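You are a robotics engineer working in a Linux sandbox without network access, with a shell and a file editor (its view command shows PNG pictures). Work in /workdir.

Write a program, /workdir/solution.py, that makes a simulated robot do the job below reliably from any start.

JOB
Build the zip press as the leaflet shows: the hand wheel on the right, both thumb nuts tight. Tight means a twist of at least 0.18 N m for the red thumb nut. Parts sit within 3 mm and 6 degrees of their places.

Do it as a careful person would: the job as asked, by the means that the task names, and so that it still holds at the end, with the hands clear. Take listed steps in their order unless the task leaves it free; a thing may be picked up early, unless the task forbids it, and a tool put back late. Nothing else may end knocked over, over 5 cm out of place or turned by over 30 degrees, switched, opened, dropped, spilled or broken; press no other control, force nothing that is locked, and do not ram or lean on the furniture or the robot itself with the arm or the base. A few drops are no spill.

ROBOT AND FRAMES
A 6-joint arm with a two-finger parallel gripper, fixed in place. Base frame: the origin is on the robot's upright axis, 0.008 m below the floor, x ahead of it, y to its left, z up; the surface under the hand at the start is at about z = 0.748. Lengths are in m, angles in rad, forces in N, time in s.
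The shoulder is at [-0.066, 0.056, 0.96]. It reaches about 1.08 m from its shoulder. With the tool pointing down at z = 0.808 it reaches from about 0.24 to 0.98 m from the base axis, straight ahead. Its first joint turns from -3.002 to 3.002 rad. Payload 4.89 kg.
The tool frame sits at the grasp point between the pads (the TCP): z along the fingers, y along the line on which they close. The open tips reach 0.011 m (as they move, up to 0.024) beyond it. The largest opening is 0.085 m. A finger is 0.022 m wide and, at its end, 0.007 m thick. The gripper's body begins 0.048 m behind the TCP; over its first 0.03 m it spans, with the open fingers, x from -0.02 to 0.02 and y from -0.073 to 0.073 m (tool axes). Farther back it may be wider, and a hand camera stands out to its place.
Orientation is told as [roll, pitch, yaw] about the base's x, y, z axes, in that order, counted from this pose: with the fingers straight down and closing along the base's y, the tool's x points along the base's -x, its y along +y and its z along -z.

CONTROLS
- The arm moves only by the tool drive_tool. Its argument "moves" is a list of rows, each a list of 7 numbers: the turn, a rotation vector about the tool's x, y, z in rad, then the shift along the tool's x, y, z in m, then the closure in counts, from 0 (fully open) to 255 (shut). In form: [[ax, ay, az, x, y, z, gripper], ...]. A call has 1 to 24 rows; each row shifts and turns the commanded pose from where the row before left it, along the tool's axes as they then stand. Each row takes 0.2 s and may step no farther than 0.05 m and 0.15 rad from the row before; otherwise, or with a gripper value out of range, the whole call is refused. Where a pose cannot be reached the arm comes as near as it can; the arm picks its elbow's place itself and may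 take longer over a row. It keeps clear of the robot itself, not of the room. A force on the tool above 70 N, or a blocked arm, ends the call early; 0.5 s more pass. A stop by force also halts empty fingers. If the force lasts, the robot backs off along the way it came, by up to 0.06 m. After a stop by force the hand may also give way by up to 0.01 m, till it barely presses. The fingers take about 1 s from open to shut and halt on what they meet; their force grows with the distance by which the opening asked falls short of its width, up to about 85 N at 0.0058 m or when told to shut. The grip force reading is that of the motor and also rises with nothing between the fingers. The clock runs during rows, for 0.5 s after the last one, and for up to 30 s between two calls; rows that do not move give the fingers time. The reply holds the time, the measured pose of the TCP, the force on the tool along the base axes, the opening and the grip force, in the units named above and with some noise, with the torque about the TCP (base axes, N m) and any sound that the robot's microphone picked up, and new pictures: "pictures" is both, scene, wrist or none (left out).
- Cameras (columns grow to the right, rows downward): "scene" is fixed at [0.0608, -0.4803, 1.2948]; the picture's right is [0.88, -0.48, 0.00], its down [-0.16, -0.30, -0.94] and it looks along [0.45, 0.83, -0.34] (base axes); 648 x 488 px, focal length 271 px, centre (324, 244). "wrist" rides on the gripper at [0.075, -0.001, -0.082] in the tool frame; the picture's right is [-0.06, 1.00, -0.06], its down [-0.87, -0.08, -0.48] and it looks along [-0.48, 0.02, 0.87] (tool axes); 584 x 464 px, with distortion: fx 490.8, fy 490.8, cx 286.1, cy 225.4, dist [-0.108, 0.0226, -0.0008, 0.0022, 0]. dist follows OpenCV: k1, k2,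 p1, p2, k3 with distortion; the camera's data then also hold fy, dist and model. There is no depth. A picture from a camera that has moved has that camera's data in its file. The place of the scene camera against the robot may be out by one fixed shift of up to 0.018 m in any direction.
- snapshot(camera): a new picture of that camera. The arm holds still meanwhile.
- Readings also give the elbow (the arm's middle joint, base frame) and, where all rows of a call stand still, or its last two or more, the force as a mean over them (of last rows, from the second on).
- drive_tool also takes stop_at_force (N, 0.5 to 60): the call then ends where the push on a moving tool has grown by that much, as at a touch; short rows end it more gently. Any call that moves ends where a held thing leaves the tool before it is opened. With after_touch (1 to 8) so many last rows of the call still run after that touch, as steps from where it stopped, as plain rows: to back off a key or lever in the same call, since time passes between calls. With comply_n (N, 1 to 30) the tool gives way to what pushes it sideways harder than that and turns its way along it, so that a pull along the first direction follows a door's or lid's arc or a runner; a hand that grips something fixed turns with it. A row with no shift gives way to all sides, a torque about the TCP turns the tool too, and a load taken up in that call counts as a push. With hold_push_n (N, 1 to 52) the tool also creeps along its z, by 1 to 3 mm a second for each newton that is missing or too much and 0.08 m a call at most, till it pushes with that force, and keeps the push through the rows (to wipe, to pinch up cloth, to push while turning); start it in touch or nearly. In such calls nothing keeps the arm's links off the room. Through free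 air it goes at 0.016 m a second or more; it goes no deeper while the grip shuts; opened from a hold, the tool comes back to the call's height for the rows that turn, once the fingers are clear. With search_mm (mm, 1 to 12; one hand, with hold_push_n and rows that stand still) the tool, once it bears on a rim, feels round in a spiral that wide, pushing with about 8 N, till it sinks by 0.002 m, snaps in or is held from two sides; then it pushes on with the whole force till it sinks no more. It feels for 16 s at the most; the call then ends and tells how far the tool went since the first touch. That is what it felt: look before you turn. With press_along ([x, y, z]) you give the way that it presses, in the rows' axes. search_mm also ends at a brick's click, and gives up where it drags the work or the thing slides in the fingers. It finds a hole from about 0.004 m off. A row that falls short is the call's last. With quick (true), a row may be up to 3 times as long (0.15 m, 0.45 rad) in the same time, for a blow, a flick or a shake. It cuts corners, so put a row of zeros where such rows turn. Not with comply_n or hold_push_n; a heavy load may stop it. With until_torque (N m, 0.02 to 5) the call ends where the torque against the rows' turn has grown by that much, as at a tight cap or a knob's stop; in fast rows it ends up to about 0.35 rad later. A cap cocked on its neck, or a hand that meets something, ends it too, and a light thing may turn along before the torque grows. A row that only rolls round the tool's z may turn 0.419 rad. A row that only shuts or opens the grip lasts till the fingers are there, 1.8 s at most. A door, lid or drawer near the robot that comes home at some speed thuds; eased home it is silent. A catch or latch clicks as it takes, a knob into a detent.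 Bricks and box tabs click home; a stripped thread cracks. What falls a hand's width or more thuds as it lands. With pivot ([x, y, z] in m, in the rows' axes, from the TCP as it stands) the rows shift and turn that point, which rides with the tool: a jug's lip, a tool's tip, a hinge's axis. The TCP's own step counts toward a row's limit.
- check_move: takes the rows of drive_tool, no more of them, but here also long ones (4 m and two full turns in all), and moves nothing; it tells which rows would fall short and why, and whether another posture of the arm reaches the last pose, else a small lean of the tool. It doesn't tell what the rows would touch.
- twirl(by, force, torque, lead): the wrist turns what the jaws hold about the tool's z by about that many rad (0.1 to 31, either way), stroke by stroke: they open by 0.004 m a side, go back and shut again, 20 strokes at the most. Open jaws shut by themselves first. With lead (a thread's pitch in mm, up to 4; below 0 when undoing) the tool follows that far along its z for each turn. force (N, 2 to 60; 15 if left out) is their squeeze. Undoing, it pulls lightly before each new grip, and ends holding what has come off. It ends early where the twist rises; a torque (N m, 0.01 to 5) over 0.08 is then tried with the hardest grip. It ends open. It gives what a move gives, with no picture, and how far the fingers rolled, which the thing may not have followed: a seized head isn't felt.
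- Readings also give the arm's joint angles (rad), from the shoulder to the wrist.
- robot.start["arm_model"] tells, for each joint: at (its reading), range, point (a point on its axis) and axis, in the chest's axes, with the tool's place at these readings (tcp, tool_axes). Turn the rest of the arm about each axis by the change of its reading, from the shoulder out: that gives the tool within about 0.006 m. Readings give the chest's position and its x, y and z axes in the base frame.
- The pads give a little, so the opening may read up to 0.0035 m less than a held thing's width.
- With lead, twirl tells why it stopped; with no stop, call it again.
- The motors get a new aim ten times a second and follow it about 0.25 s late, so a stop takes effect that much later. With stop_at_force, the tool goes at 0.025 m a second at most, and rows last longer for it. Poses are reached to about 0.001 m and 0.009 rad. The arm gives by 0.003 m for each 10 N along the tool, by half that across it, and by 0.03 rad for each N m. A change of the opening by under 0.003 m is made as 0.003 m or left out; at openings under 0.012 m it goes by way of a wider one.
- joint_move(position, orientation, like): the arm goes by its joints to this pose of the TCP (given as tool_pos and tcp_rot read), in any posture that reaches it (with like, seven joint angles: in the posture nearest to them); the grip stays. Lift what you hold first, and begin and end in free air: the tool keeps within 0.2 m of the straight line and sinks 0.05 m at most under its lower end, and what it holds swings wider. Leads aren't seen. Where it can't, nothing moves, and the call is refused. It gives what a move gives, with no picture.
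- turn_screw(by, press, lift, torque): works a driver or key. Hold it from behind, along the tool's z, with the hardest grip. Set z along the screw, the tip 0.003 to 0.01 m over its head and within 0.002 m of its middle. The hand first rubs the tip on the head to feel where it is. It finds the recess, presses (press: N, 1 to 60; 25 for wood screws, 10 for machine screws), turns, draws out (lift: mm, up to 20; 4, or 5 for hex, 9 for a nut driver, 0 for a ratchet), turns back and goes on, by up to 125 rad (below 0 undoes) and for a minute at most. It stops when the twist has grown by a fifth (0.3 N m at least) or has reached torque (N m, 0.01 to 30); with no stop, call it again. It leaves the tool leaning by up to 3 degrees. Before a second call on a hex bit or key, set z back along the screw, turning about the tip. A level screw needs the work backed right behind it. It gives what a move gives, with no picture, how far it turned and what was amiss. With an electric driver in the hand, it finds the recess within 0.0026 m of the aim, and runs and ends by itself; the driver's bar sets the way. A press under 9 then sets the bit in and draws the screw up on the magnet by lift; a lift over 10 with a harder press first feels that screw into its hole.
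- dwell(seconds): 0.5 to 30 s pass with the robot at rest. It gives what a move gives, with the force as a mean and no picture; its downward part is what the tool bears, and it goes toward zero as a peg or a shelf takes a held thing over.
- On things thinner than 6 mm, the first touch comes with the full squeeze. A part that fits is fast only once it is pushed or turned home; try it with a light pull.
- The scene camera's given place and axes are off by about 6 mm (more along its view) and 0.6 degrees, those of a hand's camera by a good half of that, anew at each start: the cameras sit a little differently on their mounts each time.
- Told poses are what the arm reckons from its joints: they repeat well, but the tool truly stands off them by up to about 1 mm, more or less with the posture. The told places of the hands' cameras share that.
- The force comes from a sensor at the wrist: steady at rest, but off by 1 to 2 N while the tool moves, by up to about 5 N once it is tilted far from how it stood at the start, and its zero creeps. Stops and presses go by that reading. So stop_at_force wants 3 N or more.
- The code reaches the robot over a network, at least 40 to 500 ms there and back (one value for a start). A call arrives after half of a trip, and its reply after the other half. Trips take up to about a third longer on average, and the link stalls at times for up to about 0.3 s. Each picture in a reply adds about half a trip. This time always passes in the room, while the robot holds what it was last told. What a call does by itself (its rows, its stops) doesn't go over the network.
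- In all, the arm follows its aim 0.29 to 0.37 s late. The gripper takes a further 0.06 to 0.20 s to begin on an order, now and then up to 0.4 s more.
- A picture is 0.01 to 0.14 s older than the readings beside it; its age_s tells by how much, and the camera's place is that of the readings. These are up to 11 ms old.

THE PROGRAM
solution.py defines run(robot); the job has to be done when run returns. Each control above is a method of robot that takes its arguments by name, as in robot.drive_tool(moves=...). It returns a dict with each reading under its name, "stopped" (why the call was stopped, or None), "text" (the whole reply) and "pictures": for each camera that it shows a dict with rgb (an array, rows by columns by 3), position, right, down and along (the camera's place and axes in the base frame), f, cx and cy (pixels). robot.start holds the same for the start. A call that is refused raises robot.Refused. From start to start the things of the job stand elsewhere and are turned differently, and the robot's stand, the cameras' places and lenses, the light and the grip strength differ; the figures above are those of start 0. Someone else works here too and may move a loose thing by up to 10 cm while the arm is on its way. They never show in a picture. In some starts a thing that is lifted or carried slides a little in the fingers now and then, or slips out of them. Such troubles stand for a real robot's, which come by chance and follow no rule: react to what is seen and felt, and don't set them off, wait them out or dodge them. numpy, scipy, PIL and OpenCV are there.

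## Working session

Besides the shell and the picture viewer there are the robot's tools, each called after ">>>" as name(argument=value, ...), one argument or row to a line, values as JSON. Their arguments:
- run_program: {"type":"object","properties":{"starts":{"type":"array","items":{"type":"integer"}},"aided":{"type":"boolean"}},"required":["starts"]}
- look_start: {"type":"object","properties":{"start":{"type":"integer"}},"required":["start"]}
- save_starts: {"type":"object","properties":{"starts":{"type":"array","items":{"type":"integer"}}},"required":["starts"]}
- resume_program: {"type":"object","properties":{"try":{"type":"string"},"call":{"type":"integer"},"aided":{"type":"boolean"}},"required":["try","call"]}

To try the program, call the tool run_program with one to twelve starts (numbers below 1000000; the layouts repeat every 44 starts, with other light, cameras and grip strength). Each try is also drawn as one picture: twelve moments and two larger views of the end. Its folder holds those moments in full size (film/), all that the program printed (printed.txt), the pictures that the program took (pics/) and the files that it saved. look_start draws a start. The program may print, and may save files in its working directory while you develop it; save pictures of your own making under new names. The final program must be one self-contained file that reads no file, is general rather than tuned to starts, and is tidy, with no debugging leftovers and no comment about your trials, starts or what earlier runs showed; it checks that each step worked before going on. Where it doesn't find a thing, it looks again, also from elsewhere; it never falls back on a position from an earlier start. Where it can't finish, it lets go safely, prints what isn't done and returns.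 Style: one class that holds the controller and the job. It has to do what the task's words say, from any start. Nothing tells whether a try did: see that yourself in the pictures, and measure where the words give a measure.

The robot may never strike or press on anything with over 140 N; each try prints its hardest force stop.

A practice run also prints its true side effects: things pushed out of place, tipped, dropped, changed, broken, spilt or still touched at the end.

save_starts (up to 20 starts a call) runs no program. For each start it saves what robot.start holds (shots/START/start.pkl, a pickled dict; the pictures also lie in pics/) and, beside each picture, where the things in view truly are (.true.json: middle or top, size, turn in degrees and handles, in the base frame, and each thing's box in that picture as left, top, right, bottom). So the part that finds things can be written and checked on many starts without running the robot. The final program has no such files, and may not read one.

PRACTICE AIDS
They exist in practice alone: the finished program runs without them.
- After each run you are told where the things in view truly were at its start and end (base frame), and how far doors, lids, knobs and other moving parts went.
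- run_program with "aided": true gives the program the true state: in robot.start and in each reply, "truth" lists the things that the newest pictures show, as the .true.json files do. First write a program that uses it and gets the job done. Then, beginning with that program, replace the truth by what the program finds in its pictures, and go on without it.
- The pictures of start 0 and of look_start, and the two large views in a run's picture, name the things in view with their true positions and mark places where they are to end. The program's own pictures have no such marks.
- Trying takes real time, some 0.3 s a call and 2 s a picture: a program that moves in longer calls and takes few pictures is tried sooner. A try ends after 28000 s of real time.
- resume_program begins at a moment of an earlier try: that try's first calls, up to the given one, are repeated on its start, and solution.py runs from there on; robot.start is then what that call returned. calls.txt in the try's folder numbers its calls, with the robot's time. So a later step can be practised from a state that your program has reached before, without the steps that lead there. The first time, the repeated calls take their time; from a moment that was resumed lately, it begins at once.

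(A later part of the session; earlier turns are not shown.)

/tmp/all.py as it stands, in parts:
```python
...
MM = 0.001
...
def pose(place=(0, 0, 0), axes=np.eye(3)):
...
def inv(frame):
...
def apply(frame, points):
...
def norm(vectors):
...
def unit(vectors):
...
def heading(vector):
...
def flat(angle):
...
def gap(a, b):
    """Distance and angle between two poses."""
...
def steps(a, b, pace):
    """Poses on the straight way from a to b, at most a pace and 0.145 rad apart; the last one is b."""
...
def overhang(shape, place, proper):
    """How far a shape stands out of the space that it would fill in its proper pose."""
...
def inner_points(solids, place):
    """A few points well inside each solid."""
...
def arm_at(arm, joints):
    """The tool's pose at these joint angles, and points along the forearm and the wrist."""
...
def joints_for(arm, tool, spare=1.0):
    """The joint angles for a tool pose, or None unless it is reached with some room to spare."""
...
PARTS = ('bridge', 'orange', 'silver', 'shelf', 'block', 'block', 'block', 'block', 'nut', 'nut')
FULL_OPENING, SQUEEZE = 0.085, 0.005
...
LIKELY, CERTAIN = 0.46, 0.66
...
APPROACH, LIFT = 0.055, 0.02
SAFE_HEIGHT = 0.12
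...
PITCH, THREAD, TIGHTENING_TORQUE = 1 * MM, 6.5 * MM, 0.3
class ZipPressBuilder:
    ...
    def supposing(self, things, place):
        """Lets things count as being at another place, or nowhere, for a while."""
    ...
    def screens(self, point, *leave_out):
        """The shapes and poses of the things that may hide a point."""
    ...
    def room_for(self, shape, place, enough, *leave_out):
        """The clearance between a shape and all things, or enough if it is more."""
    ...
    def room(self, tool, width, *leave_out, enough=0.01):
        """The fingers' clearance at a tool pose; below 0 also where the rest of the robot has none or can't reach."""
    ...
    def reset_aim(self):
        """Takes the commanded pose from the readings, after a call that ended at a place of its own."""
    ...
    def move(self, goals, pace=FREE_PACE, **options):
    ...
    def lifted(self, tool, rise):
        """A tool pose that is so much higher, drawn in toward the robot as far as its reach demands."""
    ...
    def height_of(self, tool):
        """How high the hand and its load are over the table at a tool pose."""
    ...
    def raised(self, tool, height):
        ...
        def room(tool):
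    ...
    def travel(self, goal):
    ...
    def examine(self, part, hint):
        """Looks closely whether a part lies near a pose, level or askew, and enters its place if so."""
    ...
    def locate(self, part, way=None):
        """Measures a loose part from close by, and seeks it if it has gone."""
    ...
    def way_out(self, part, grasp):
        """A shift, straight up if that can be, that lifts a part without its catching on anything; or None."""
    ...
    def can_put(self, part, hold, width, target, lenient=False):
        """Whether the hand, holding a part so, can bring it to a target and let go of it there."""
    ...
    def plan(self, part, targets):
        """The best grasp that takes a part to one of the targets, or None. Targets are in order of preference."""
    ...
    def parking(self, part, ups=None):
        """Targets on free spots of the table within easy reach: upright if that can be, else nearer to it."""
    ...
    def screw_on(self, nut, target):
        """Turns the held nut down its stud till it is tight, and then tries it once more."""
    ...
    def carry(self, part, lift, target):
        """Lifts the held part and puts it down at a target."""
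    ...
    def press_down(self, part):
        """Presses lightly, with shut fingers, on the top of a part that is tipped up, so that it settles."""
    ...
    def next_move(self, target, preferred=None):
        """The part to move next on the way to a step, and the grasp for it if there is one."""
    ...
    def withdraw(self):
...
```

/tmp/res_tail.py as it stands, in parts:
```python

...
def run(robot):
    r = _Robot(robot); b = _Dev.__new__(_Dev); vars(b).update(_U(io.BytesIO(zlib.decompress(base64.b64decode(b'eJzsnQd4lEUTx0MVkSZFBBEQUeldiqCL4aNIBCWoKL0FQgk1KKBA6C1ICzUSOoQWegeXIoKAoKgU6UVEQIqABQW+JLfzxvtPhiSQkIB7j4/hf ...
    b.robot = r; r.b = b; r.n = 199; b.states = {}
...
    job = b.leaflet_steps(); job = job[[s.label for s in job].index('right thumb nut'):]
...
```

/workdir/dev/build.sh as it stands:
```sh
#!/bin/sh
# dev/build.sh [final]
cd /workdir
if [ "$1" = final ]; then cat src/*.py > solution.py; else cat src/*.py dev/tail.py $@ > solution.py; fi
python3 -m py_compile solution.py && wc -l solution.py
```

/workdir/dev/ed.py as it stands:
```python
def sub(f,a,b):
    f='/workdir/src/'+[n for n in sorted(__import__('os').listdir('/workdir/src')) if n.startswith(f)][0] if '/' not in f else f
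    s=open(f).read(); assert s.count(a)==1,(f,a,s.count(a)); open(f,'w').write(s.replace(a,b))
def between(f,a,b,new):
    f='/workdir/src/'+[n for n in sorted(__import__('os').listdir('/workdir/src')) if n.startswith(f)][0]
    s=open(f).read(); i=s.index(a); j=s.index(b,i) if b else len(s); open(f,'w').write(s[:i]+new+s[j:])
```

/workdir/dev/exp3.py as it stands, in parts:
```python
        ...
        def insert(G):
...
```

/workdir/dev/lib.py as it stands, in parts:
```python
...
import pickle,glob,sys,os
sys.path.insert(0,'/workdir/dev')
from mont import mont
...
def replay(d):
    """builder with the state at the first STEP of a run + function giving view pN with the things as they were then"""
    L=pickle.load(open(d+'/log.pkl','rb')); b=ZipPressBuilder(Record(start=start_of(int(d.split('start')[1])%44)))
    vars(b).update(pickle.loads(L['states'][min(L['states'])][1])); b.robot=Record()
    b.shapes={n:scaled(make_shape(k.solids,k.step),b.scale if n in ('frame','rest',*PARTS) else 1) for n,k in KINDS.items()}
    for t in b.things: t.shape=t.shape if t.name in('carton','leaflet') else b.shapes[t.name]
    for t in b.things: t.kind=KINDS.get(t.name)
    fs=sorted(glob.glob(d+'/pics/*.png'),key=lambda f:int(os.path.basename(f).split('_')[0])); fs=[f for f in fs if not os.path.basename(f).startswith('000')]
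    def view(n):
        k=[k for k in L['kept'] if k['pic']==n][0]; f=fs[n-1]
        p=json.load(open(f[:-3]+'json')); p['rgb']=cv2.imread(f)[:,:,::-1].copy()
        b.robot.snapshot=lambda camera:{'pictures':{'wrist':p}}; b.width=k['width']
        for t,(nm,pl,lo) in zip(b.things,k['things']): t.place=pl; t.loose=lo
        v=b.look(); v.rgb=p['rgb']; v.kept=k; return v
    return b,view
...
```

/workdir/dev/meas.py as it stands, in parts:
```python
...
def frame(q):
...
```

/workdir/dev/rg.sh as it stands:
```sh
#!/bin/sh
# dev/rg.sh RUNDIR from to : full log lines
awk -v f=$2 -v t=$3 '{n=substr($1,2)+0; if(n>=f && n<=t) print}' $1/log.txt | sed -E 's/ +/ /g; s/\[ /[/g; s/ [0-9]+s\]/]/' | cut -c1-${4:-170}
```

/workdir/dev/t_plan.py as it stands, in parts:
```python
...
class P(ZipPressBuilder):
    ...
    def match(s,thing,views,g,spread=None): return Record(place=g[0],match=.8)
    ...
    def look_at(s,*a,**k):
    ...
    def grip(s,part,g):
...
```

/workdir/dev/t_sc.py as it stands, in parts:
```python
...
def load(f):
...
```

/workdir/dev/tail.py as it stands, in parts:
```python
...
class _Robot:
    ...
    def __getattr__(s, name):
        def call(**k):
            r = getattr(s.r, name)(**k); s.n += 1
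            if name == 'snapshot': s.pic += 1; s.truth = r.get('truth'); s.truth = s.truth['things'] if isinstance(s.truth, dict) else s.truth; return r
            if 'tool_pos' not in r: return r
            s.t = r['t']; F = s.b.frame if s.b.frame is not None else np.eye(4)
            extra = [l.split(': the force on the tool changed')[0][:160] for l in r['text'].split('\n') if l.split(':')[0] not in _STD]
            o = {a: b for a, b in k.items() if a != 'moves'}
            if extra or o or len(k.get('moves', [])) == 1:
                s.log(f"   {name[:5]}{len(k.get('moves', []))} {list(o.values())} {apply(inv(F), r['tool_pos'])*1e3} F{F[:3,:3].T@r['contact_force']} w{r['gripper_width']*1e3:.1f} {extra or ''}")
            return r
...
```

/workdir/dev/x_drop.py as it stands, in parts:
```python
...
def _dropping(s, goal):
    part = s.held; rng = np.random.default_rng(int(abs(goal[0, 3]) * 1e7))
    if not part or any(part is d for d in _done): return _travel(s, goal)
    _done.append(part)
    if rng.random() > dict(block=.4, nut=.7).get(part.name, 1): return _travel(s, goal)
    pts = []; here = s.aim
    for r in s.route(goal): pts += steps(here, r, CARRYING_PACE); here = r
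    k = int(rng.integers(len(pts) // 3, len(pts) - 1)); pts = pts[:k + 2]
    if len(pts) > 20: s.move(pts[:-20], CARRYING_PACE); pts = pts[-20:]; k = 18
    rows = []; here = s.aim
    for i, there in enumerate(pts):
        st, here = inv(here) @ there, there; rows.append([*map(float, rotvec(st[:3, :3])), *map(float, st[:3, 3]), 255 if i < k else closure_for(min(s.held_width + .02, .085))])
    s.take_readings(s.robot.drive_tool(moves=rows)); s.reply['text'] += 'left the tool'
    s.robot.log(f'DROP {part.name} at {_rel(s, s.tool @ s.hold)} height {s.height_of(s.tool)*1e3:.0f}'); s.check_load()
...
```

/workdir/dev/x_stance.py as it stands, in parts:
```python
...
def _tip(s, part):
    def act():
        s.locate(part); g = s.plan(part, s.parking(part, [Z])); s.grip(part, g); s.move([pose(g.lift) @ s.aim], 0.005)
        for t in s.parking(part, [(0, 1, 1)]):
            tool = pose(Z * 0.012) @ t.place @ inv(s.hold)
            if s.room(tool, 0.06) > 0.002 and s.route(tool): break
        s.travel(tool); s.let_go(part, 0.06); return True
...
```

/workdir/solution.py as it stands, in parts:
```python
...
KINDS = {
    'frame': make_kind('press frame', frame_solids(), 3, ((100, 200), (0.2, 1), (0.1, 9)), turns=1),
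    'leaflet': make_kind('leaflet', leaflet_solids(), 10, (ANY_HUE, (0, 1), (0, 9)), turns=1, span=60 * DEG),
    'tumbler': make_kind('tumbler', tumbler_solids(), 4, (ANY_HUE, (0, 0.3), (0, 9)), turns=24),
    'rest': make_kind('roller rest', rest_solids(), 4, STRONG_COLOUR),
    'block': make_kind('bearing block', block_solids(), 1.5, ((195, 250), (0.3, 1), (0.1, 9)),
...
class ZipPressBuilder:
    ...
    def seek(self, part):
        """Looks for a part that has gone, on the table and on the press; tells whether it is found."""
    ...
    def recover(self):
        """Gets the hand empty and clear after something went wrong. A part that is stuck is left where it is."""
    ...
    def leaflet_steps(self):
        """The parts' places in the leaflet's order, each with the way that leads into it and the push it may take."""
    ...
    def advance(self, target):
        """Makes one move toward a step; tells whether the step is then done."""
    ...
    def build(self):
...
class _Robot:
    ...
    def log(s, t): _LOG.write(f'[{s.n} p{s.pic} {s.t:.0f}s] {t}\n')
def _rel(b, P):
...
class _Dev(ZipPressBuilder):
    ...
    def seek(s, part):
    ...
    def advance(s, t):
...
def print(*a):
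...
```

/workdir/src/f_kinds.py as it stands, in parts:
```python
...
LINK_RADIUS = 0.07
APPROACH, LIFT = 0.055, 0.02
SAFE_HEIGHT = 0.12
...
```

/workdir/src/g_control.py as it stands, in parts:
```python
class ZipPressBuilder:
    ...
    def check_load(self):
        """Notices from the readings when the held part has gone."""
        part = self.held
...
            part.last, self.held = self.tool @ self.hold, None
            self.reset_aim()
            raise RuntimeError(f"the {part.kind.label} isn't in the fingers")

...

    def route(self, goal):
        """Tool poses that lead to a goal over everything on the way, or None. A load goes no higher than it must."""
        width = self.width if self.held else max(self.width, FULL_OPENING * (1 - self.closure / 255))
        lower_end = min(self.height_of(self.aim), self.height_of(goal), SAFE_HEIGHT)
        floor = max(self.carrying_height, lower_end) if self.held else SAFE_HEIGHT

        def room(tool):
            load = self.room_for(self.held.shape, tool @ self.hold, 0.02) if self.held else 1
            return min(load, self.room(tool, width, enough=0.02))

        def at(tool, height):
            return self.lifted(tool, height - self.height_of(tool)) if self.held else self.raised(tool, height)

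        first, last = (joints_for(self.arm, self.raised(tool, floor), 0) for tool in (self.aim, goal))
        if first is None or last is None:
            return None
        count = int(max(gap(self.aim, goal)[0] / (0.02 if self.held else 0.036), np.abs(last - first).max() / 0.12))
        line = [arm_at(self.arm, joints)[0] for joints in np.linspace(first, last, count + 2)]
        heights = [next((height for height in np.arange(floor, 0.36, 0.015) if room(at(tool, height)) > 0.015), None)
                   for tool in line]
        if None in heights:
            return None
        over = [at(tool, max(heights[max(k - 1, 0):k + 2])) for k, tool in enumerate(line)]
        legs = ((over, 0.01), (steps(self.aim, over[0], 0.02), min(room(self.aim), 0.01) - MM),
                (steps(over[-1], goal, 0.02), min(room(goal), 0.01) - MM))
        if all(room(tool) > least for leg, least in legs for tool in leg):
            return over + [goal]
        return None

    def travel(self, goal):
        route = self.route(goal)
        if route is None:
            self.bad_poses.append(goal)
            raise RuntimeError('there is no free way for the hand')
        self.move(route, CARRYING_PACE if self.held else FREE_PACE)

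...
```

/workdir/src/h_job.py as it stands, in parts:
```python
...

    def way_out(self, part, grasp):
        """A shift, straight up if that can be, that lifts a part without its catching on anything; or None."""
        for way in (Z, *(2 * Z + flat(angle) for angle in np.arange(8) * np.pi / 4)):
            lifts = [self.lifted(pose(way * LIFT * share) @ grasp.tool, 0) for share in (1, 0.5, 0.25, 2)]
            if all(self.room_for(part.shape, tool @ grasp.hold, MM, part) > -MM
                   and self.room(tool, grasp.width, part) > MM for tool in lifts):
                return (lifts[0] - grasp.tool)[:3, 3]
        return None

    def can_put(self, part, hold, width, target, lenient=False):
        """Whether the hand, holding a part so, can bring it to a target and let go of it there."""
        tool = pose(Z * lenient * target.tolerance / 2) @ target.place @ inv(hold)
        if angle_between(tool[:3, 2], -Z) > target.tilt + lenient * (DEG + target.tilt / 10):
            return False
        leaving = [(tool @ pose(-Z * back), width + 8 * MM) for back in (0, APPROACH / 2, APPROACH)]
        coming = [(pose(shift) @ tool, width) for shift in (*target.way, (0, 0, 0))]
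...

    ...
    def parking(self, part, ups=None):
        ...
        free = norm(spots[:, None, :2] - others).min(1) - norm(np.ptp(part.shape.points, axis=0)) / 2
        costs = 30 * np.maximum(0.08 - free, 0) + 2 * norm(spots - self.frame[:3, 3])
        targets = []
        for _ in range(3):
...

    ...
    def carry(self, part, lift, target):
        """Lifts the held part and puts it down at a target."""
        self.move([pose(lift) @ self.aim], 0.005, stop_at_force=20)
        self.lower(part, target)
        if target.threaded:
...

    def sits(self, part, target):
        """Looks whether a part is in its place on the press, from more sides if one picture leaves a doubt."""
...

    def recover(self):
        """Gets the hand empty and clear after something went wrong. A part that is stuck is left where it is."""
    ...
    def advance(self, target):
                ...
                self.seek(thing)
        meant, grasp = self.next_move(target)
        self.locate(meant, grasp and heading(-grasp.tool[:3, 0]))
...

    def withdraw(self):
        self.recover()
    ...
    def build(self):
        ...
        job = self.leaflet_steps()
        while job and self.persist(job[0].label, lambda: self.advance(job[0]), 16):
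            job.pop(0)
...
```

```bash
cd /workdir; cat > dev/res.py <<'E'
# res.py RUNDIR CALL file : builds solution.py that restores the state saved at STEP call CALL and runs exp(b) from file
import sys,pickle,base64,zlib,os
L=pickle.load(open(sys.argv[1]+'/log.pkl','rb')); k=max(k for k in L['states'] if k<=int(sys.argv[2])); print('resume at call',k,L['states'][k][0])
open('/tmp/res_tail.py','w').write(f'''
import base64, zlib, sys as _sys, io
class _U(pickle.Unpickler):
    def find_class(s, m, n): return globals()[n] if n in ('_Dev',) else super().find_class(m, n)
def run(robot):
    r = _Robot(robot); b = _Dev.__new__(_Dev); vars(b).update(_U(io.BytesIO(zlib.decompress(base64.b64decode({base64.b64encode(zlib.compress(L['states'][k][1]))!r})))).load())
    b.robot = r; r.b = b; r.n = {k}; b.states = {{}}
    for t in b.things: t.kind = KINDS.get(t.name)
    job = b.leaflet_steps(); job = job[[s.label for s in job].index({L['states'][k][0]!r}):]
    try: exp(b, job)
    finally: pickle.dump(dict(states=b.states, kept=b.kept, exams=b.exams), open('log.pkl', 'wb'))
'''+open(sys.argv[3]).read())
os.system('dev/build.sh /tmp/res_tail.py')
E
cat > dev/x_one.py <<'E'
SQUEEZE = 0.0022
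def exp(b, job):
    try: b.advance(job[0])
    except RuntimeError as e:
        print('[', e)
        p = [t for t in b.things if t.place is None and t.last is not None][0]; print('[ lost at', _rel(b, p.last))
        for k in range(4): b.robot.snapshot(camera='scene')
        b.recover(); print('[ found', b.seek(p) and _rel(b, p.place))
E
python3 dev/res.py runs/018_start65 201 dev/x_one.py; dev/rg.sh runs/018_start65 203 210 150; dev/rg.sh runs/018_start60 220 226 170 | grep -v match
```

```text
1627 solution.py
resume at call 199 right thumb nut
[203 p65] match nut 0.69 v1 g1 [-248.2 294.4 -0. ] yaw38 tip0 moved [0.4 -1.8 -0. ]
[204 p65] drive11 [6] [-246.6 284.1 29.4] F[-0.8 1.4 0. ] w37.6 
[205 p65] drive1 [] [-246.7 284. 29.8] F[-0.6 2.1 -0.4] w24.7 
[206 p66] hold 0.76 w-1.0 at [2.6 0.1 32.1] d[-2.5 0.1 1.4] [0.1 -0. -0.1]
[207 p66] drive5 [20] [-246.9 284.1 49.4] F[-0.7 1.4 -0.8] w24.7 
[209 p66] drive16 [] [-9.3 -141.5 60.7] F[-0.8 2.1 -1. ] w20.5 ['stopped in row 12: the held thing left the tool; the commanded pose is now the measur
[209 p66] TROUBLE the thumb nut isn't in the fingers
[210 p66] drive20 [20] [-9.7 -142. 155.2] F[-0.6 1.9 -1.2] w20.5 ['heard: thud, thud']
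[210 p66] STEP right thumb nut
[210 p66] SEEK nut
[220 p71] drive11 [6] [48.6 107.9 61.2] F[0.4 -0.1 1.2] w16.1 
[221 p71] drive1 [] [48.6 107.8 61.1] F[0.6 0. 1.6] w3.7 
[222 p72] hold 0.77 w0.1 at [-9. -41. 60.5] d[0.6 0.4 -0.7] [-0.3 0. -0.1]
[223 p72] drive5 [20] [48.4 107.7 80.5] F[0.3 -0.4 -0.2] w3.7 
[224 p72] drive19 [] [-41.3 -70.5 155. ] F[1. 0.3 0.5] w0.0 ['heard: thud', 'stopped in row 17: the held thing left the tool; the commanded pose is now the measured one']
[224 p72] TROUBLE the feed shelf isn't in the fingers
[225 p72] drive1 [20] [-41. -70.5 154.7] F[1.1 0.2 0.7] w0.0 ['heard: thud, thud, thud']
[225 p72] STEP feed shelf
[225 p72] SEEK shelf
```

>>> resume_program(
  try="018_start65",
  call=199,
)

```text
start 65: the program ran to its end; ended at 581 s after 25 calls; force stops 0; side effects: press nut was dropped, not set down; picture: runs/019_start65/film.png
truly, at the start (base frame, m): blue bearing block middle [0.24, 0.551, 0.761], turned -92.0 degrees; blue bearing block middle [0.244, 0.652, 0.761], turned -30.0 degrees; blue bearing block middle [0.452, 0.471, 0.761], turned -174.0 degrees; blue bearing block middle [0.536, 0.326, 0.761], turned -132.0 degrees; silver drive roller middle [0.829, 0.237, 0.777], turned -3.0 degrees; orange rubber roller middle [0.382, 0.573, 0.777], turned -29.0 degrees; yellow bridge plate middle [0.85, 0.397, 0.756], turned -39.0 degrees; white feed shelf middle [0.665, 0.589, 0.768], turned 114.0 degrees; red thumb nut middle [0.621, 0.769, 0.754], turned 4.0 degrees; red thumb nut middle [0.606, 0.85, 0.754], turned 75.0 degrees; wooden roller rest middle [0.383, 0.574, 0.763], turned -29.0 degrees
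truly, at the end (base frame, m): blue bearing block middle [0.57, 0.5, 0.803], turned -38.0 degrees; blue bearing block middle [0.571, 0.5, 0.773], turned -38.0 degrees; silver drive roller middle [0.628, 0.455, 0.782], turned -38.0 degrees; yellow bridge plate middle [0.617, 0.464, 0.828], turned -38.0 degrees; white feed shelf middle [0.665, 0.589, 0.768], turned 114.0 degrees; red thumb nut middle [0.581, 0.514, 0.845], turned 133.0 degrees; red thumb nut middle [0.606, 0.847, 0.754], turned 76.0 degrees; tumbler middle [0.455, 0.758, 0.792], turned 102.0 degrees; leaflet middle [0.856, 0.693, 0.872], turned -38.0 degrees; wooden roller rest middle [0.383, 0.574, 0.763], turned -29.0 degrees
[ the thumb nut isn't in the fingers
[ lost at [-248.7  296.7   19.7] yaw99 tip0
[ found [-246.6  294.1   -0. ] yaw43 tip0
```

```bash
cd /workdir; cat >> dev/x_one.py <<'E'
def _check(self):
    part = self.held
    if part and 'left the tool' in self.reply['text']:
        part.last, self.held = self.tool @ self.hold, None
        self.reset_aim()
        raise RuntimeError(f"the {part.kind.label} isn't in the fingers")
_Dev.check_load = _check
E
sed -i "s/w{r\['gripper_width'\]\*1e3:.1f} {extra/w{r['gripper_width']*1e3:.1f} g{r['gripper_force']:.0f} {extra/" dev/tail.py; python3 dev/res.py runs/018_start65 201 dev/x_one.py; dev/rg.sh runs/019_start65 203 208 150
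```

```text
1634 solution.py
resume at call 199 right thumb nut
[203 p2] match nut 0.67 v1 g1 [-248.3 294.6 -0. ] yaw39 tip0 moved [0.6 -1.6 -0. ]
[204 p2] drive11 [6] [-246.9 284.9 30.5] F[-0.4 1.5 -0.3] w37.6 
[205 p2] drive1 [] [-246.8 284.8 30.5] F[-0.5 1.6 0. ] w24.7 
[206 p3] hold 0.74 w-1.0 at [3.8 0.1 32.9] d[-1.3 0.1 2.2] [0. -0. -0.]
[207 p3] drive5 [20] [-246.7 284.8 50.5] F[-0.4 1.8 -0.4] w24.7 
[207 p3] TROUBLE the thumb nut isn't in the fingers
```

>>> resume_program(
  try="018_start65",
  call=199,
)

```text
start 65: the program ran to its end; ended at 573 s after 16 calls; force stops 0; side effects: none; picture: runs/020_start65/film.png
truly, at the start (base frame, m): blue bearing block middle [0.24, 0.551, 0.761], turned -92.0 degrees; blue bearing block middle [0.244, 0.652, 0.761], turned -30.0 degrees; blue bearing block middle [0.452, 0.471, 0.761], turned -174.0 degrees; blue bearing block middle [0.536, 0.326, 0.761], turned -132.0 degrees; silver drive roller middle [0.829, 0.237, 0.777], turned -3.0 degrees; orange rubber roller middle [0.382, 0.573, 0.777], turned -29.0 degrees; yellow bridge plate middle [0.85, 0.397, 0.756], turned -39.0 degrees; white feed shelf middle [0.665, 0.589, 0.768], turned 114.0 degrees; red thumb nut middle [0.621, 0.769, 0.754], turned 4.0 degrees; red thumb nut middle [0.606, 0.85, 0.754], turned 75.0 degrees; wooden roller rest middle [0.383, 0.574, 0.763], turned -29.0 degrees
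truly, at the end (base frame, m): blue bearing block middle [0.57, 0.5, 0.803], turned -38.0 degrees; blue bearing block middle [0.664, 0.426, 0.803], turned -39.0 degrees; blue bearing block middle [0.664, 0.427, 0.773], turned 142.0 degrees; blue bearing block middle [0.571, 0.5, 0.773], turned -38.0 degrees; silver drive roller middle [0.628, 0.455, 0.782], turned -38.0 degrees; orange rubber roller middle [0.617, 0.463, 0.811], turned -38.0 degrees; yellow bridge plate middle [0.617, 0.464, 0.828], turned -38.0 degrees; white feed shelf middle [0.665, 0.589, 0.768], turned 114.0 degrees; red thumb nut middle [0.581, 0.514, 0.845], turned 133.0 degrees; red thumb nut middle [0.492, 0.306, 0.754], turned 15.0 degrees; wooden roller rest middle [0.383, 0.574, 0.763], turned -29.0 degrees; wooden roller rest middle [0.815, 0.237, 0.763], turned -3.0 degrees
```

```bash
cd /workdir && dev/rg.sh runs/020_start65 204 211 150
```

```text
[204 p2] drive11 [6] [-246.9 285.6 29.3] F[-0.6 1.3 0.3] w37.6 g0 
[205 p2] drive1 [] [-246.8 285.6 29.2] F[-0.6 1.4 0.3] w24.7 g19 
[206 p3] hold 0.74 w-1.0 at [4. 0.1 31.7] d[-1.1 0.1 1. ] [0. 0. -0.]
[207 p3] drive5 [20] [-246.8 285.5 48.9] F[-0.6 2. -0.8] w24.7 g18 
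[210 p4] hold 0.79 w-1.0 at [3.7 0.1 32. ] d[-0.2 0. 0.3] [-0. -0. 0.]
[211 p4] drive1 [] [-8.5 -206.7 49.7] F[-1. 2.2 -0.7] w24.7 g18 
```

```bash
cd /workdir && sed -i 's/^SQUEEZE = .*/SQUEEZE = 0.005/' dev/x_one.py && python3 dev/res.py runs/018_start65 201 dev/x_one.py
```

```text
1634 solution.py
resume at call 199 right thumb nut
```

>>> resume_program(
  try="018_start65",
  call=199,
)

```text
start 65: the program ran to its end; ended at 572 s after 16 calls; force stops 0; side effects: none; picture: runs/021_start65/film.png
truly, at the start (base frame, m): blue bearing block middle [0.24, 0.551, 0.761], turned -92.0 degrees; blue bearing block middle [0.244, 0.652, 0.761], turned -30.0 degrees; blue bearing block middle [0.452, 0.471, 0.761], turned -174.0 degrees; blue bearing block middle [0.536, 0.326, 0.761], turned -132.0 degrees; silver drive roller middle [0.829, 0.237, 0.777], turned -3.0 degrees; orange rubber roller middle [0.382, 0.573, 0.777], turned -29.0 degrees; yellow bridge plate middle [0.85, 0.397, 0.756], turned -39.0 degrees; white feed shelf middle [0.665, 0.589, 0.768], turned 114.0 degrees; red thumb nut middle [0.621, 0.769, 0.754], turned 4.0 degrees; red thumb nut middle [0.606, 0.85, 0.754], turned 75.0 degrees; wooden roller rest middle [0.383, 0.574, 0.763], turned -29.0 degrees
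truly, at the end (base frame, m): blue bearing block middle [0.57, 0.5, 0.803], turned -38.0 degrees; blue bearing block middle [0.664, 0.427, 0.773], turned 142.0 degrees; blue bearing block middle [0.571, 0.5, 0.773], turned -38.0 degrees; silver drive roller middle [0.628, 0.455, 0.782], turned -38.0 degrees; orange rubber roller middle [0.617, 0.463, 0.811], turned -38.0 degrees; yellow bridge plate middle [0.617, 0.464, 0.828], turned -38.0 degrees; white feed shelf middle [0.665, 0.589, 0.768], turned 114.0 degrees; red thumb nut middle [0.581, 0.514, 0.845], turned 133.0 degrees; red thumb nut middle [0.492, 0.307, 0.754], turned 17.0 degrees; wooden roller rest middle [0.383, 0.574, 0.763], turned -29.0 degrees; wooden roller rest middle [0.815, 0.237, 0.763], turned -3.0 degrees
```

```bash
cd /workdir && dev/rg.sh runs/021_start65 204 211 150
```

```text
[204 p2] drive11 [6] [-246.7 284.7 29.3] F[-0.7 1.6 0.2] w37.6 g0 
[205 p2] drive1 [] [-246.8 284.8 29.2] F[-0.4 1.6 -0.1] w24.7 g32 
[206 p3] hold 0.73 w-1.0 at [3.2 0.1 32.1] d[-1.9 0.1 1.4] [0.1 -0. -0. ]
[207 p3] drive5 [20] [-246.6 284.7 48.7] F[-0.9 2. -1. ] w24.7 g32 
[210 p4] hold 0.80 w-1.0 at [3. 0.1 32.3] d[-0.2 0. 0.2] [-0.1 -0. 0. ]
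[211 p4] drive1 [] [-9.3 -207.6 49.4] F[-0.8 2.4 -0.7] w24.7 g32 
```

```bash
cd /workdir; cp -r src old/src_v5; cat > /tmp/e.py <<'E'
import sys; sys.path.insert(0,'/workdir/dev')
from ed import *
sub('f_','APPROACH, LIFT = 0.055, 0.02','APPROACH, LIFT = 0.055, 0.008')
sub('g_',"""if part and ('left the tool' in self.reply['text'] or self.width < max(self.held_width - SQUEEZE, 0) + 1.3 * MM):""","""if part and self.width < max(self.held_width - SQUEEZE, 0) + 1.3 * MM:""")
between('g_','    def route(','    def travel(','''    def room_in_transit(self, tool):
        """The clearance of the hand and its load at a tool pose."""
        width = max(self.width, FULL_OPENING * (1 - self.closure / 255))
        load = self.room_for(self.held.shape, tool @ self.hold, 0.02) if self.held else 1
        return min(load, self.room(tool, width, enough=0.02))

    def hurdles(self, line, floor):
        """A line of tool poses, each brought to a height at which it and its neighbours are clear; or None."""
        def at(tool, height):
            return self.lifted(tool, height - self.height_of(tool)) if self.held else self.raised(tool, height)

        heights = []
        for tool in line:
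            clear = (height for height in np.arange(floor, 0.36, 0.015) if self.room_in_transit(at(tool, height)) > 0.015)
            heights.append(next(clear, None))
            if heights[-1] is None:
                return None
        return [at(tool, max(heights[max(k - 1, 0):k + 2])) for k, tool in enumerate(line)]

    def routes(self, goal):
        """Yields free ways to a goal, as tool poses: the direct one, then some that bow out to the sides."""
        lower_end = min(self.height_of(self.aim), self.height_of(goal), SAFE_HEIGHT)
        floor = max(self.carrying_height, lower_end) if self.held else SAFE_HEIGHT
        first, last = (joints_for(self.arm, self.raised(tool, floor), 0) for tool in (self.aim, goal))
        if first is None or last is None:
            return
        aside = unit(np.cross(Z, (goal - self.aim)[:3, 3]))
        for bow in (0, 0.08, -0.08, 0.16, -0.16, 0.24, -0.24) if self.held else (0,):
            length = np.hypot(gap(self.aim, goal)[0], np.pi * bow)
            count = int(max(length / (0.02 if self.held else 0.036), np.abs(last - first).max() / 0.12))
            line = [pose(aside * bow * np.sin(np.pi * share)) @ arm_at(self.arm, first + share * (last - first))[0]
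                    for share in np.linspace(0, 1, count + 2)]
            if over := self.hurdles(line, floor):
                legs = [(over, 0.01)] + [(steps(end, top, 0.02), min(self.room_in_transit(end), 0.01) - MM)
                                         for end, top in ((self.aim, over[0]), (goal, over[-1]))]
                if all(self.room_in_transit(tool) > least for leg, least in legs for tool in leg):
                    yield over + [goal]

    def route(self, goal):
        """The free way to a goal that is shortest and lowest, so that a load has least far to fall; or None."""
        def risk(tools):
            return sum(gap(a, b)[0] * (self.height_of(b) + 0.03) for a, b in zip([self.aim] + tools, tools))

        return min(self.routes(goal), key=risk, default=None)

''')
between('h_','    def way_out(','    def can_put(','''    def way_out(self, part, grasp):
        """Shifts, straight up if that can be, that get a part free without its catching on anything; or None."""
        sides = [flat(angle) for angle in np.arange(8) * np.pi / 4]
        ways = ([[Z * LIFT]] + [[0.04 * Z + 0.02 * side] for side in sides]
                + [[Z * rise, Z * rise + 0.03 * side] for rise in (0.02, 0.004) for side in sides])
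        for way in ways:
            tools = [self.lifted(pose(shift) @ grasp.tool, 0) for shift in (0 * Z, *way, way[-1] + 0.035 * Z)]
            if all(self.room_for(part.shape, tool @ grasp.hold, MM, part) > -MM
                   and self.room(tool, grasp.width, part) > MM
                   for a, b in zip(tools, tools[1:]) for tool in steps(a, b, 0.009)):
                return [(tool - grasp.tool)[:3, 3] for tool in tools[1:-1]]
        return None

''')
sub('h_',"self.move([pose(lift) @ self.aim], 0.005, stop_at_force=20)","self.move([pose(shift) @ self.aim for shift in lift], 0.005, stop_at_force=20)")
sub('h_','''        costs = 30 * np.maximum(0.08 - free, 0) + 2 * norm(spots - self.frame[:3, 3])
''','''        now = self.tool if part is self.held else part.place
        costs = 30 * np.maximum(0.08 - free, 0) + 2 * norm(spots - self.frame[:3, 3]) + 2 * norm(spots - now[:3, 3])
''')
between('h_','    def sits(','    def recover(','''    def inspect(self, part, target):
        """Looks where a part has come to sit on the press, from more sides if one picture leaves a doubt."""
        points = inner_points(part.shape.solids, target.place)
        view = self.look_at(points, 0.22, 65, heading(-self.tool[:3, 0]), self.screens(points[0], part))
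        seen = self.match(part, [view] if view else [], [target.place], (0.0005, 0.0005, 0.003, 0, 0, 0))
        if seen.match > LIKELY and overhang(part.shape, seen.place, target.place) < 1.5 * MM:
            part.place = target.place
        elif not self.examine(part, target.place):
            part.place = None

    def sits(self, part, target):
        return part.place is not None and overhang(part.shape, part.place, target.place) < 2 * MM

''')
between('h_','        meant, grasp = self.next_move(target)','    def withdraw(','''        for part in self.things:
            if part.loose and part.name == target.name and not target.threaded and self.sits(part, target):
                part.loose = False
                return True
        meant, grasp = self.next_move(target)
        self.locate(meant, grasp and heading(-grasp.tool[:3, 0]))
        part, grasp = self.next_move(target, meant)
        if part is not meant:
            return False
        if grasp is None:
            self.press_down(part)
            raise RuntimeError(f"the {part.kind.label} can't be taken as it lies")
        x, y, z = apply(inv(target.place), part.place[:3, 3])
        self.grip(part, grasp)
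        if grasp.target.threaded and np.hypot(x, y) < 2 * MM and abs(z) < THREAD:
            self.screw_on(part, target)
        else:
            self.carry(part, grasp.lift, grasp.target)
        if grasp.target.final:
            self.inspect(part, target)
            if not self.sits(part, target):
                raise RuntimeError(f"the {part.kind.label} isn't seen in its place")
            part.loose = False
        return grasp.target.final

    def persist(self, label, action, tries):
        """Repeats an action till it succeeds, getting clear after each mishap; gives up if one mishap keeps coming."""
        mishaps = []
        for _ in range(tries):
            try:
                if mishaps:
                    self.recover()
                if action():
                    return True
                mishaps = []
            except (RuntimeError, self.robot.Refused) as mishap:
                print(f'{label}: {mishap}')
                mishaps.append(str(mishap))
                if mishaps.count(mishaps[-1]) == 5:
                    break
        return False

''')
sub('h_',"lambda: self.advance(job[0]), 16)","lambda: self.advance(job[0]), 24)")
sub('/workdir/dev/x_stance.py',"s.move([pose(g.lift) @ s.aim], 0.005)","s.move([pose(x) @ s.aim for x in g.lift], 0.005)")
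sub('/workdir/dev/x_drop.py',"s.reply['text'] += 'left the tool'","s.width = 0")
E
python3 /tmp/e.py; (timeout 570 python3 dev/t_plan.py 0 8 & timeout 570 python3 dev/t_plan.py 34 2; wait) | cut -c1-250 | grep -v built | tail -6
cat > dev/x_many.py <<'E'


# ======== experiment: many ordinary carries, to see where parts end up when they happen to slip ========
def _many(s):
    global LIFT
    rng = np.random.default_rng(1); parts = [t for t in s.things if t.name in PARTS]
    parts = [t for t in parts if t.name != 'block'] + [t for t in parts if t.name == 'block'][:2]
    for k in range(32):
        part = parts[k % 8]
        def act():
            [s.seek(t) for t in s.things if t.place is None and t.last is not None]
            if part.place is None: return True
            s.locate(part)
            with s.supposing([part], s.frame @ pose((rng.choice([-.4, .4]), rng.uniform(-.2, .2), 0))): T = s.parking(part)
            T = [t for t in T if gap(t.place, part.place)[0] > .12] or T
            g = s.plan(part, T)
            if g is None: s.press_down(part); raise RuntimeError('no plan')
            s.grip(part, g); s.carry(part, g.lift, g.target); return True
        s.persist('scramble', act, 4)
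    return []
_Dev.leaflet_steps = _many
E
dev/build.sh dev/x_many.py
```

```text
0  blo(0,0.1,10) blo(0,0.2,7) bri>PARK(0,1.2,7) sil(0,0.4,10) blo(0,0.1,10) blo(0,0.1,10) ora(0,0.4,10) bri(0,0.2,10) nut(0,0.2,10) nut(0,0.2,10) she(0,0.2,10) sim 300 cpu 44
34  blo(0,0.0,7) blo(0,0.2,8) bri>PARK(0,1.0,10) sil(0,0.4,10) blo(0,0.1,10) blo(0,0.2,10) ora(0,0.4,10) bri(0,0.3,10) nut>PARK(20,3.8,10) nut(0,0.2,10) nut>PARK(28,4.6,10) nut(0,0.2,10) she(0,0.1,10) sim 338 cpu 60
8  blo(0,0.1,10) blo(0,0.3,10) sil(0,0.3,10) blo(0,0.2,10) blo>PARK(20,3.6,7) blo(0,0.1,10) ora(0,0.4,10) bri(0,0.4,10) nut(0,0.2,10) nut(0,0.2,10) she(0,0.1,10) sim 301 cpu 45
2  blo(0,0.2,10) blo(0,0.2,10) sil(0,0.3,10) blo(0,0.1,10) blo(0,0.2,10) ora(0,0.4,10) bri(0,0.4,10) nut(0,0.2,10) nut(0,0.2,10) she(0,0.3,10) sim 273 cpu 45
1661 solution.py
```

>>> run_program(
  starts=[46,50,51,60,63,65,67],
)

```text
start 46: the program ran to its end; ended at 1313 s after 572 calls; force stops 0; side effects: none; picture: runs/022_start46/film.png
truly, at the start (base frame, m): blue bearing block middle [0.679, 0.292, 0.759], turned 45.0 degrees; blue bearing block middle [0.394, 0.36, 0.759], turned 4.0 degrees; blue bearing block middle [0.423, 0.463, 0.759], turned 116.0 degrees; blue bearing block middle [0.287, 0.627, 0.759], turned 117.0 degrees; silver drive roller middle [0.784, 0.141, 0.775], turned -35.0 degrees; orange rubber roller middle [0.332, 0.531, 0.775], turned -18.0 degrees; yellow bridge plate middle [0.83, 0.259, 0.754], turned -93.0 degrees; white feed shelf middle [0.654, 0.449, 0.766], turned 17.0 degrees; red thumb nut middle [0.536, 0.492, 0.753], turned -16.0 degrees; red thumb nut middle [0.488, 0.61, 0.753], turned 96.0 degrees; wooden roller rest middle [0.772, 0.149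, 0.761], turned -35.0 degrees; tumbler middle [0.907, -0.04, 0.791], turned 143.0 degrees
truly, at the end (base frame, m): blue bearing block middle [0.801, 0.274, 0.759], turned 180.0 degrees; blue bearing block middle [0.394, 0.36, 0.759], turned 4.0 degrees; blue bearing block middle [0.427, 0.208, 0.759], turned -180.0 degrees; blue bearing block middle [0.287, 0.627, 0.759], turned 117.0 degrees; silver drive roller middle [0.258, 0.387, 0.762], turned 0.0 degrees; orange rubber roller middle [0.669, 0.005, 0.759], turned 0.0 degrees; yellow bridge plate middle [0.415, 0.681, 0.754], turned 180.0 degrees; white feed shelf middle [0.535, 0.553, 0.766], turned 0.0 degrees; red thumb nut middle [0.598, 0.13, 0.753], turned -76.0 degrees; red thumb nut middle [0.703, 0.376, 0.753], turned 14.0 degrees; wooden roller rest middle [0.332, 0.532, 0.761], turned -18.0 degrees; wooden roller rest middle [0.772, 0.149, 0.761], turned -35.0 degrees
The zip press is built.
[33] parks, cpu 158

start 50: the program ran to its end; ended at 1202 s after 579 calls; force stops 0; side effects: none; picture: runs/022_start50/film.png
truly, at the start (base frame, m): blue bearing block middle [0.674, 0.506, 0.748], turned -173.0 degrees; blue bearing block middle [0.473, 0.288, 0.748], turned 6.0 degrees; blue bearing block middle [0.609, 0.724, 0.748], turned -155.0 degrees; blue bearing block middle [0.625, 0.561, 0.748], turned 116.0 degrees; silver drive roller middle [0.807, 0.066, 0.764], turned -38.0 degrees; orange rubber roller middle [0.394, 0.603, 0.764], turned -87.0 degrees; yellow bridge plate middle [0.728, 0.409, 0.743], turned 160.0 degrees; white feed shelf middle [0.867, 0.306, 0.755], turned 82.0 degrees; red thumb nut middle [0.537, 0.606, 0.742], turned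 88.0 degrees; red thumb nut middle [0.578, 0.653, 0.742], turned 28.0 degrees; wooden roller rest middle [0.395, 0.603, 0.75], turned -87.0 degrees
truly, at the end (base frame, m): blue bearing block middle [0.714, 0.012, 0.748], turned 0.0 degrees; blue bearing block middle [0.473, 0.288, 0.748], turned 6.0 degrees; blue bearing block middle [0.693, 0.488, 0.748], turned -180.0 degrees; blue bearing block middle [0.625, 0.561, 0.748], turned 116.0 degrees; silver drive roller middle [0.654, -0.081, 0.751], turned 0.0 degrees; orange rubber roller middle [0.306, 0.358, 0.748], turned -180.0 degrees; yellow bridge plate middle [0.6, 0.1, 0.743], turned 0.0 degrees; white feed shelf middle [0.561, 0.204, 0.755], turned -180.0 degrees; red thumb nut middle [0.415, 0.445, 0.742], turned -46.0 degrees; red thumb nut middle [0.536, 0.63, 0.742], turned -97.0 degrees; leaflet middle [0.922, 0.586, 0.864], turned -49.0 degrees; wooden roller rest middle [0.396, 0.604, 0.75], turned -87.0 degrees
The zip press is built.
[32] parks, cpu 155

start 51: the program ran to its end; ended at 1628 s after 676 calls; force stops 0; side effects: none; picture: runs/022_start51/film.png
truly, at the start (base frame, m): blue bearing block middle [0.403, 0.444, 0.765], turned -151.0 degrees; blue bearing block middle [0.496, 0.511, 0.765], turned 155.0 degrees; blue bearing block middle [0.335, 0.597, 0.765], turned -40.0 degrees; blue bearing block middle [0.664, 0.575, 0.765], turned -176.0 degrees; silver drive roller middle [0.619, 0.124, 0.78], turned -12.0 degrees; orange rubber roller middle [0.418, 0.6, 0.78], turned -64.0 degrees; yellow bridge plate middle [0.864, 0.331, 0.759], turned 126.0 degrees; white feed shelf middle [0.564, 0.558, 0.771], turned 44.0 degrees; red thumb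 nut middle [0.454, 0.697, 0.758], turned -75.0 degrees; red thumb nut middle [0.296, 0.704, 0.758], turned 8.0 degrees; tumbler middle [0.23, 0.41, 0.796], turned 37.0 degrees; wooden roller rest middle [0.419, 0.6, 0.767], turned -64.0 degrees
truly, at the end (base frame, m): blue bearing block middle [0.403, 0.444, 0.765], turned -151.0 degrees; blue bearing block middle [0.332, 0.343, 0.765], turned -180.0 degrees; blue bearing block middle [0.335, 0.597, 0.765], turned -40.0 degrees; blue bearing block middle [0.733, 0.416, 0.765], turned -180.0 degrees; orange rubber roller middle [0.776, 0.315, 0.764], turned 180.0 degrees; yellow bridge plate middle [0.424, 0.239, 0.759], turned 180.0 degrees; white feed shelf middle [0.196, 0.55, 0.771], turned 180.0 degrees; red thumb nut middle [0.594, 0.575, 0.758], turned 43.0 degrees; red thumb nut middle [0.671, 0.223, 0.758], turned -125.0 degrees; tumbler middle [0.23, 0.41, 0.796], turned 37.0 degrees; wooden roller rest middle [0.419, 0.6, 0.767], turned -64.0 degrees
The zip press is built.
[37] parks, cpu 256

start 60: the program ran to its end; ended at 1290 s after 570 calls; force stops 0; side effects: none; picture: runs/022_start60/film.png
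truly, at the start (base frame, m): blue bearing block middle [0.482, 0.287, 0.755], turned -6.0 degrees; blue bearing block middle [0.354, 0.576, 0.755], turned 119.0 degrees; blue bearing block middle [0.41, 0.687, 0.755], turned -77.0 degrees; blue bearing block middle [0.681, 0.623, 0.755], turned -44.0 degrees; silver drive roller middle [0.886, 0.241, 0.77], turned -51.0 degrees; orange rubber roller middle [0.526, 0.701, 0.77], turned -40.0 degrees; yellow bridge plate middle [0.632, 0.171, 0.75], turned -177.0 degrees; white feed shelf middle [0.77, 0.462, 0.761], turned -22.0 degrees; red thumb nut middle [0.6, 0.545, 0.748], turned 8.0 degrees; red thumb nut middle [0.617, 0.589, 0.748], turned -5.0 degrees; tumbler middle [0.298, 0.334, 0.787], turned 156.0 degrees
truly, at the end (base frame, m): blue bearing block middle [0.815, 0.133, 0.755], turned -180.0 degrees; blue bearing block middle [0.354, 0.576, 0.755], turned 119.0 degrees; blue bearing block middle [0.41, 0.687, 0.755], turned -77.0 degrees; blue bearing block middle [0.619, 0.189, 0.755], turned 0.0 degrees; silver drive roller middle [0.182, 0.498, 0.758], turned 0.0 degrees; orange rubber roller middle [0.687, 0.013, 0.755], turned 0.0 degrees; yellow bridge plate middle [0.447, 0.218, 0.75], turned 180.0 degrees; white feed shelf middle [0.507, 0.564, 0.761], turned 0.0 degrees; red thumb nut middle [0.72, 0.235, 0.748], turned -85.0 degrees; red thumb nut middle [0.474, 0.341, 0.748], turned -95.0 degrees; wooden roller rest middle [0.877, 0.25, 0.757], turned -51.0 degrees; tumbler middle [0.298, 0.334, 0.787], turned 156.0 degrees
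The zip press is built.
[33] parks, cpu 152

start 63: the program ran to its end; ended at 1644 s after 750 calls; force stops 0; side effects: none; picture: runs/022_start63/film.png
truly, at the start (base frame, m): blue bearing block middle [0.493, 0.322, 0.765], turned 107.0 degrees; blue bearing block middle [0.764, 0.494, 0.765], turned -68.0 degrees; blue bearing block middle [0.394, 0.581, 0.765], turned 139.0 degrees; blue bearing block middle [0.497, 0.371, 0.765], turned -48.0 degrees; silver drive roller middle [0.765, 0.251, 0.781], turned -53.0 degrees; orange rubber roller middle [0.487, 0.674, 0.781], turned 0.0 degrees; yellow bridge plate middle [0.899, 0.367, 0.76], turned -66.0 degrees; white feed shelf middle [0.669, 0.58, 0.771], turned 121.0 degrees; red thumb nut middle [0.478, 0.514, 0.758], turned -177.0 degrees; red thumb nut middle [0.628, 0.691, 0.758], turned 33.0 degrees; wooden roller rest middle [0.487, 0.675, 0.767], turned 0.0 degrees
truly, at the end (base frame, m): blue bearing block middle [0.44, 0.568, 0.765], turned -180.0 degrees; blue bearing block middle [0.764, 0.494, 0.765], turned -68.0 degrees; silver drive roller middle [0.301, 0.458, 0.767], turned 45.0 degrees; yellow bridge plate middle [0.363, 0.314, 0.76], turned 0.0 degrees; white feed shelf middle [0.78, 0.101, 0.771], turned 45.0 degrees; red thumb nut middle [0.313, 0.632, 0.758], turned 88.0 degrees; red thumb nut middle [0.243, 0.553, 0.758], turned 29.0 degrees; wooden roller rest middle [0.487, 0.675, 0.767], turned 0.0 degrees
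The zip press is built.
[33] parks, cpu 255

start 65: the program ran to its end; ended at 1322 s after 645 calls; force stops 0; side effects: none; picture: runs/022_start65/film.png
truly, at the start (base frame, m): blue bearing block middle [0.24, 0.551, 0.761], turned -92.0 degrees; blue bearing block middle [0.244, 0.652, 0.761], turned -30.0 degrees; blue bearing block middle [0.452, 0.471, 0.761], turned -174.0 degrees; blue bearing block middle [0.536, 0.326, 0.761], turned -132.0 degrees; silver drive roller middle [0.829, 0.237, 0.777], turned -3.0 degrees; orange rubber roller middle [0.382, 0.573, 0.777], turned -29.0 degrees; yellow bridge plate middle [0.85, 0.397, 0.756], turned -39.0 degrees; white feed shelf middle [0.665, 0.589, 0.768], turned 114.0 degrees; red thumb nut middle [0.621, 0.769, 0.754], turned 4.0 degrees; red thumb nut middle [0.606, 0.85, 0.754], turned 75.0 degrees; wooden roller rest middle [0.383, 0.574, 0.763], turned -29.0 degrees
truly, at the end (base frame, m): blue bearing block middle [0.76, 0.362, 0.761], turned 0.0 degrees; blue bearing block middle [0.244, 0.652, 0.761], turned -30.0 degrees; blue bearing block middle [0.452, 0.471, 0.761], turned -174.0 degrees; blue bearing block middle [0.453, 0.651, 0.761], turned 0.0 degrees; silver drive roller middle [0.722, 0.034, 0.764], turned 0.0 degrees; orange rubber roller middle [0.444, 0.301, 0.761], turned 0.0 degrees; yellow bridge plate middle [0.174, 0.469, 0.756], turned 0.0 degrees; white feed shelf middle [0.623, 0.247, 0.786], turned 0.0 degrees; red thumb nut middle [0.383, 0.394, 0.754], turned -152.0 degrees; red thumb nut middle [0.53, 0.636, 0.754], turned -159.0 degrees; wooden roller rest middle [0.815, 0.237, 0.763], turned -3.0 degrees; leaflet middle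 [0.856, 0.693, 0.872], turned -38.0 degrees
The zip press is built.
[34] parks, cpu 179

start 67: the program ran to its end; ended at 1410 s after 632 calls; force stops 0; side effects: press rubber was dropped, not set down; picture: runs/022_start67/film.png
truly, at the start (base frame, m): blue bearing block middle [0.581, 0.379, 0.758], turned 67.0 degrees; blue bearing block middle [0.502, 0.463, 0.758], turned 38.0 degrees; blue bearing block middle [0.181, 0.525, 0.758], turned 86.0 degrees; blue bearing block middle [0.223, 0.791, 0.758], turned -176.0 degrees; silver drive roller middle [0.56, 0.211, 0.773], turned -31.0 degrees; orange rubber roller middle [0.223, 0.631, 0.773], turned -27.0 degrees; yellow bridge plate middle [0.729, 0.428, 0.752], turned -21.0 degrees; white feed shelf middle [0.463, 0.58, 0.764], turned -37.0 degrees; red thumb nut middle [0.31, 0.427, 0.751], turned 67.0 degrees; red thumb nut middle [0.416, 0.546, 0.751], turned -14.0 degrees; leaflet middle [0.538, 0.72, 0.866], turned -40.0 degrees; tumbler middle [0.19, 0.366, 0.789], turned -2.0 degrees; wooden roller rest middle [0.223, 0.632, 0.76], turned -27.0 degrees; wooden roller rest middle [0.548, 0.217, 0.76], turned -31.0 degrees
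truly, at the end (base frame, m): blue bearing block middle [0.581, 0.379, 0.758], turned 67.0 degrees; blue bearing block middle [0.169, 0.508, 0.758], turned 0.0 degrees; blue bearing block middle [0.387, 0.594, 0.758], turned 180.0 degrees; blue bearing block middle [0.223, 0.791, 0.758], turned -176.0 degrees; silver drive roller middle [0.518, 0.006, 0.76], turned 0.0 degrees; orange rubber roller middle [0.167, 0.284, 0.757], turned 179.0 degrees; white feed shelf middle [0.7, 0.312, 0.764], turned 1.0 degrees; red thumb nut middle [0.705, 0.214, 0.751], turned -158.0 degrees; red thumb nut middle [0.567, 0.479, 0.751], turned -87.0 degrees; leaflet middle [0.538, 0.72, 0.866], turned -40.0 degrees; wooden roller rest middle [0.223, 0.631, 0.76], turned -27.0 degrees; tumbler middle [0.19, 0.366, 0.789], turned -2.0 degrees
The zip press is built.
[30] parks, cpu 219
```

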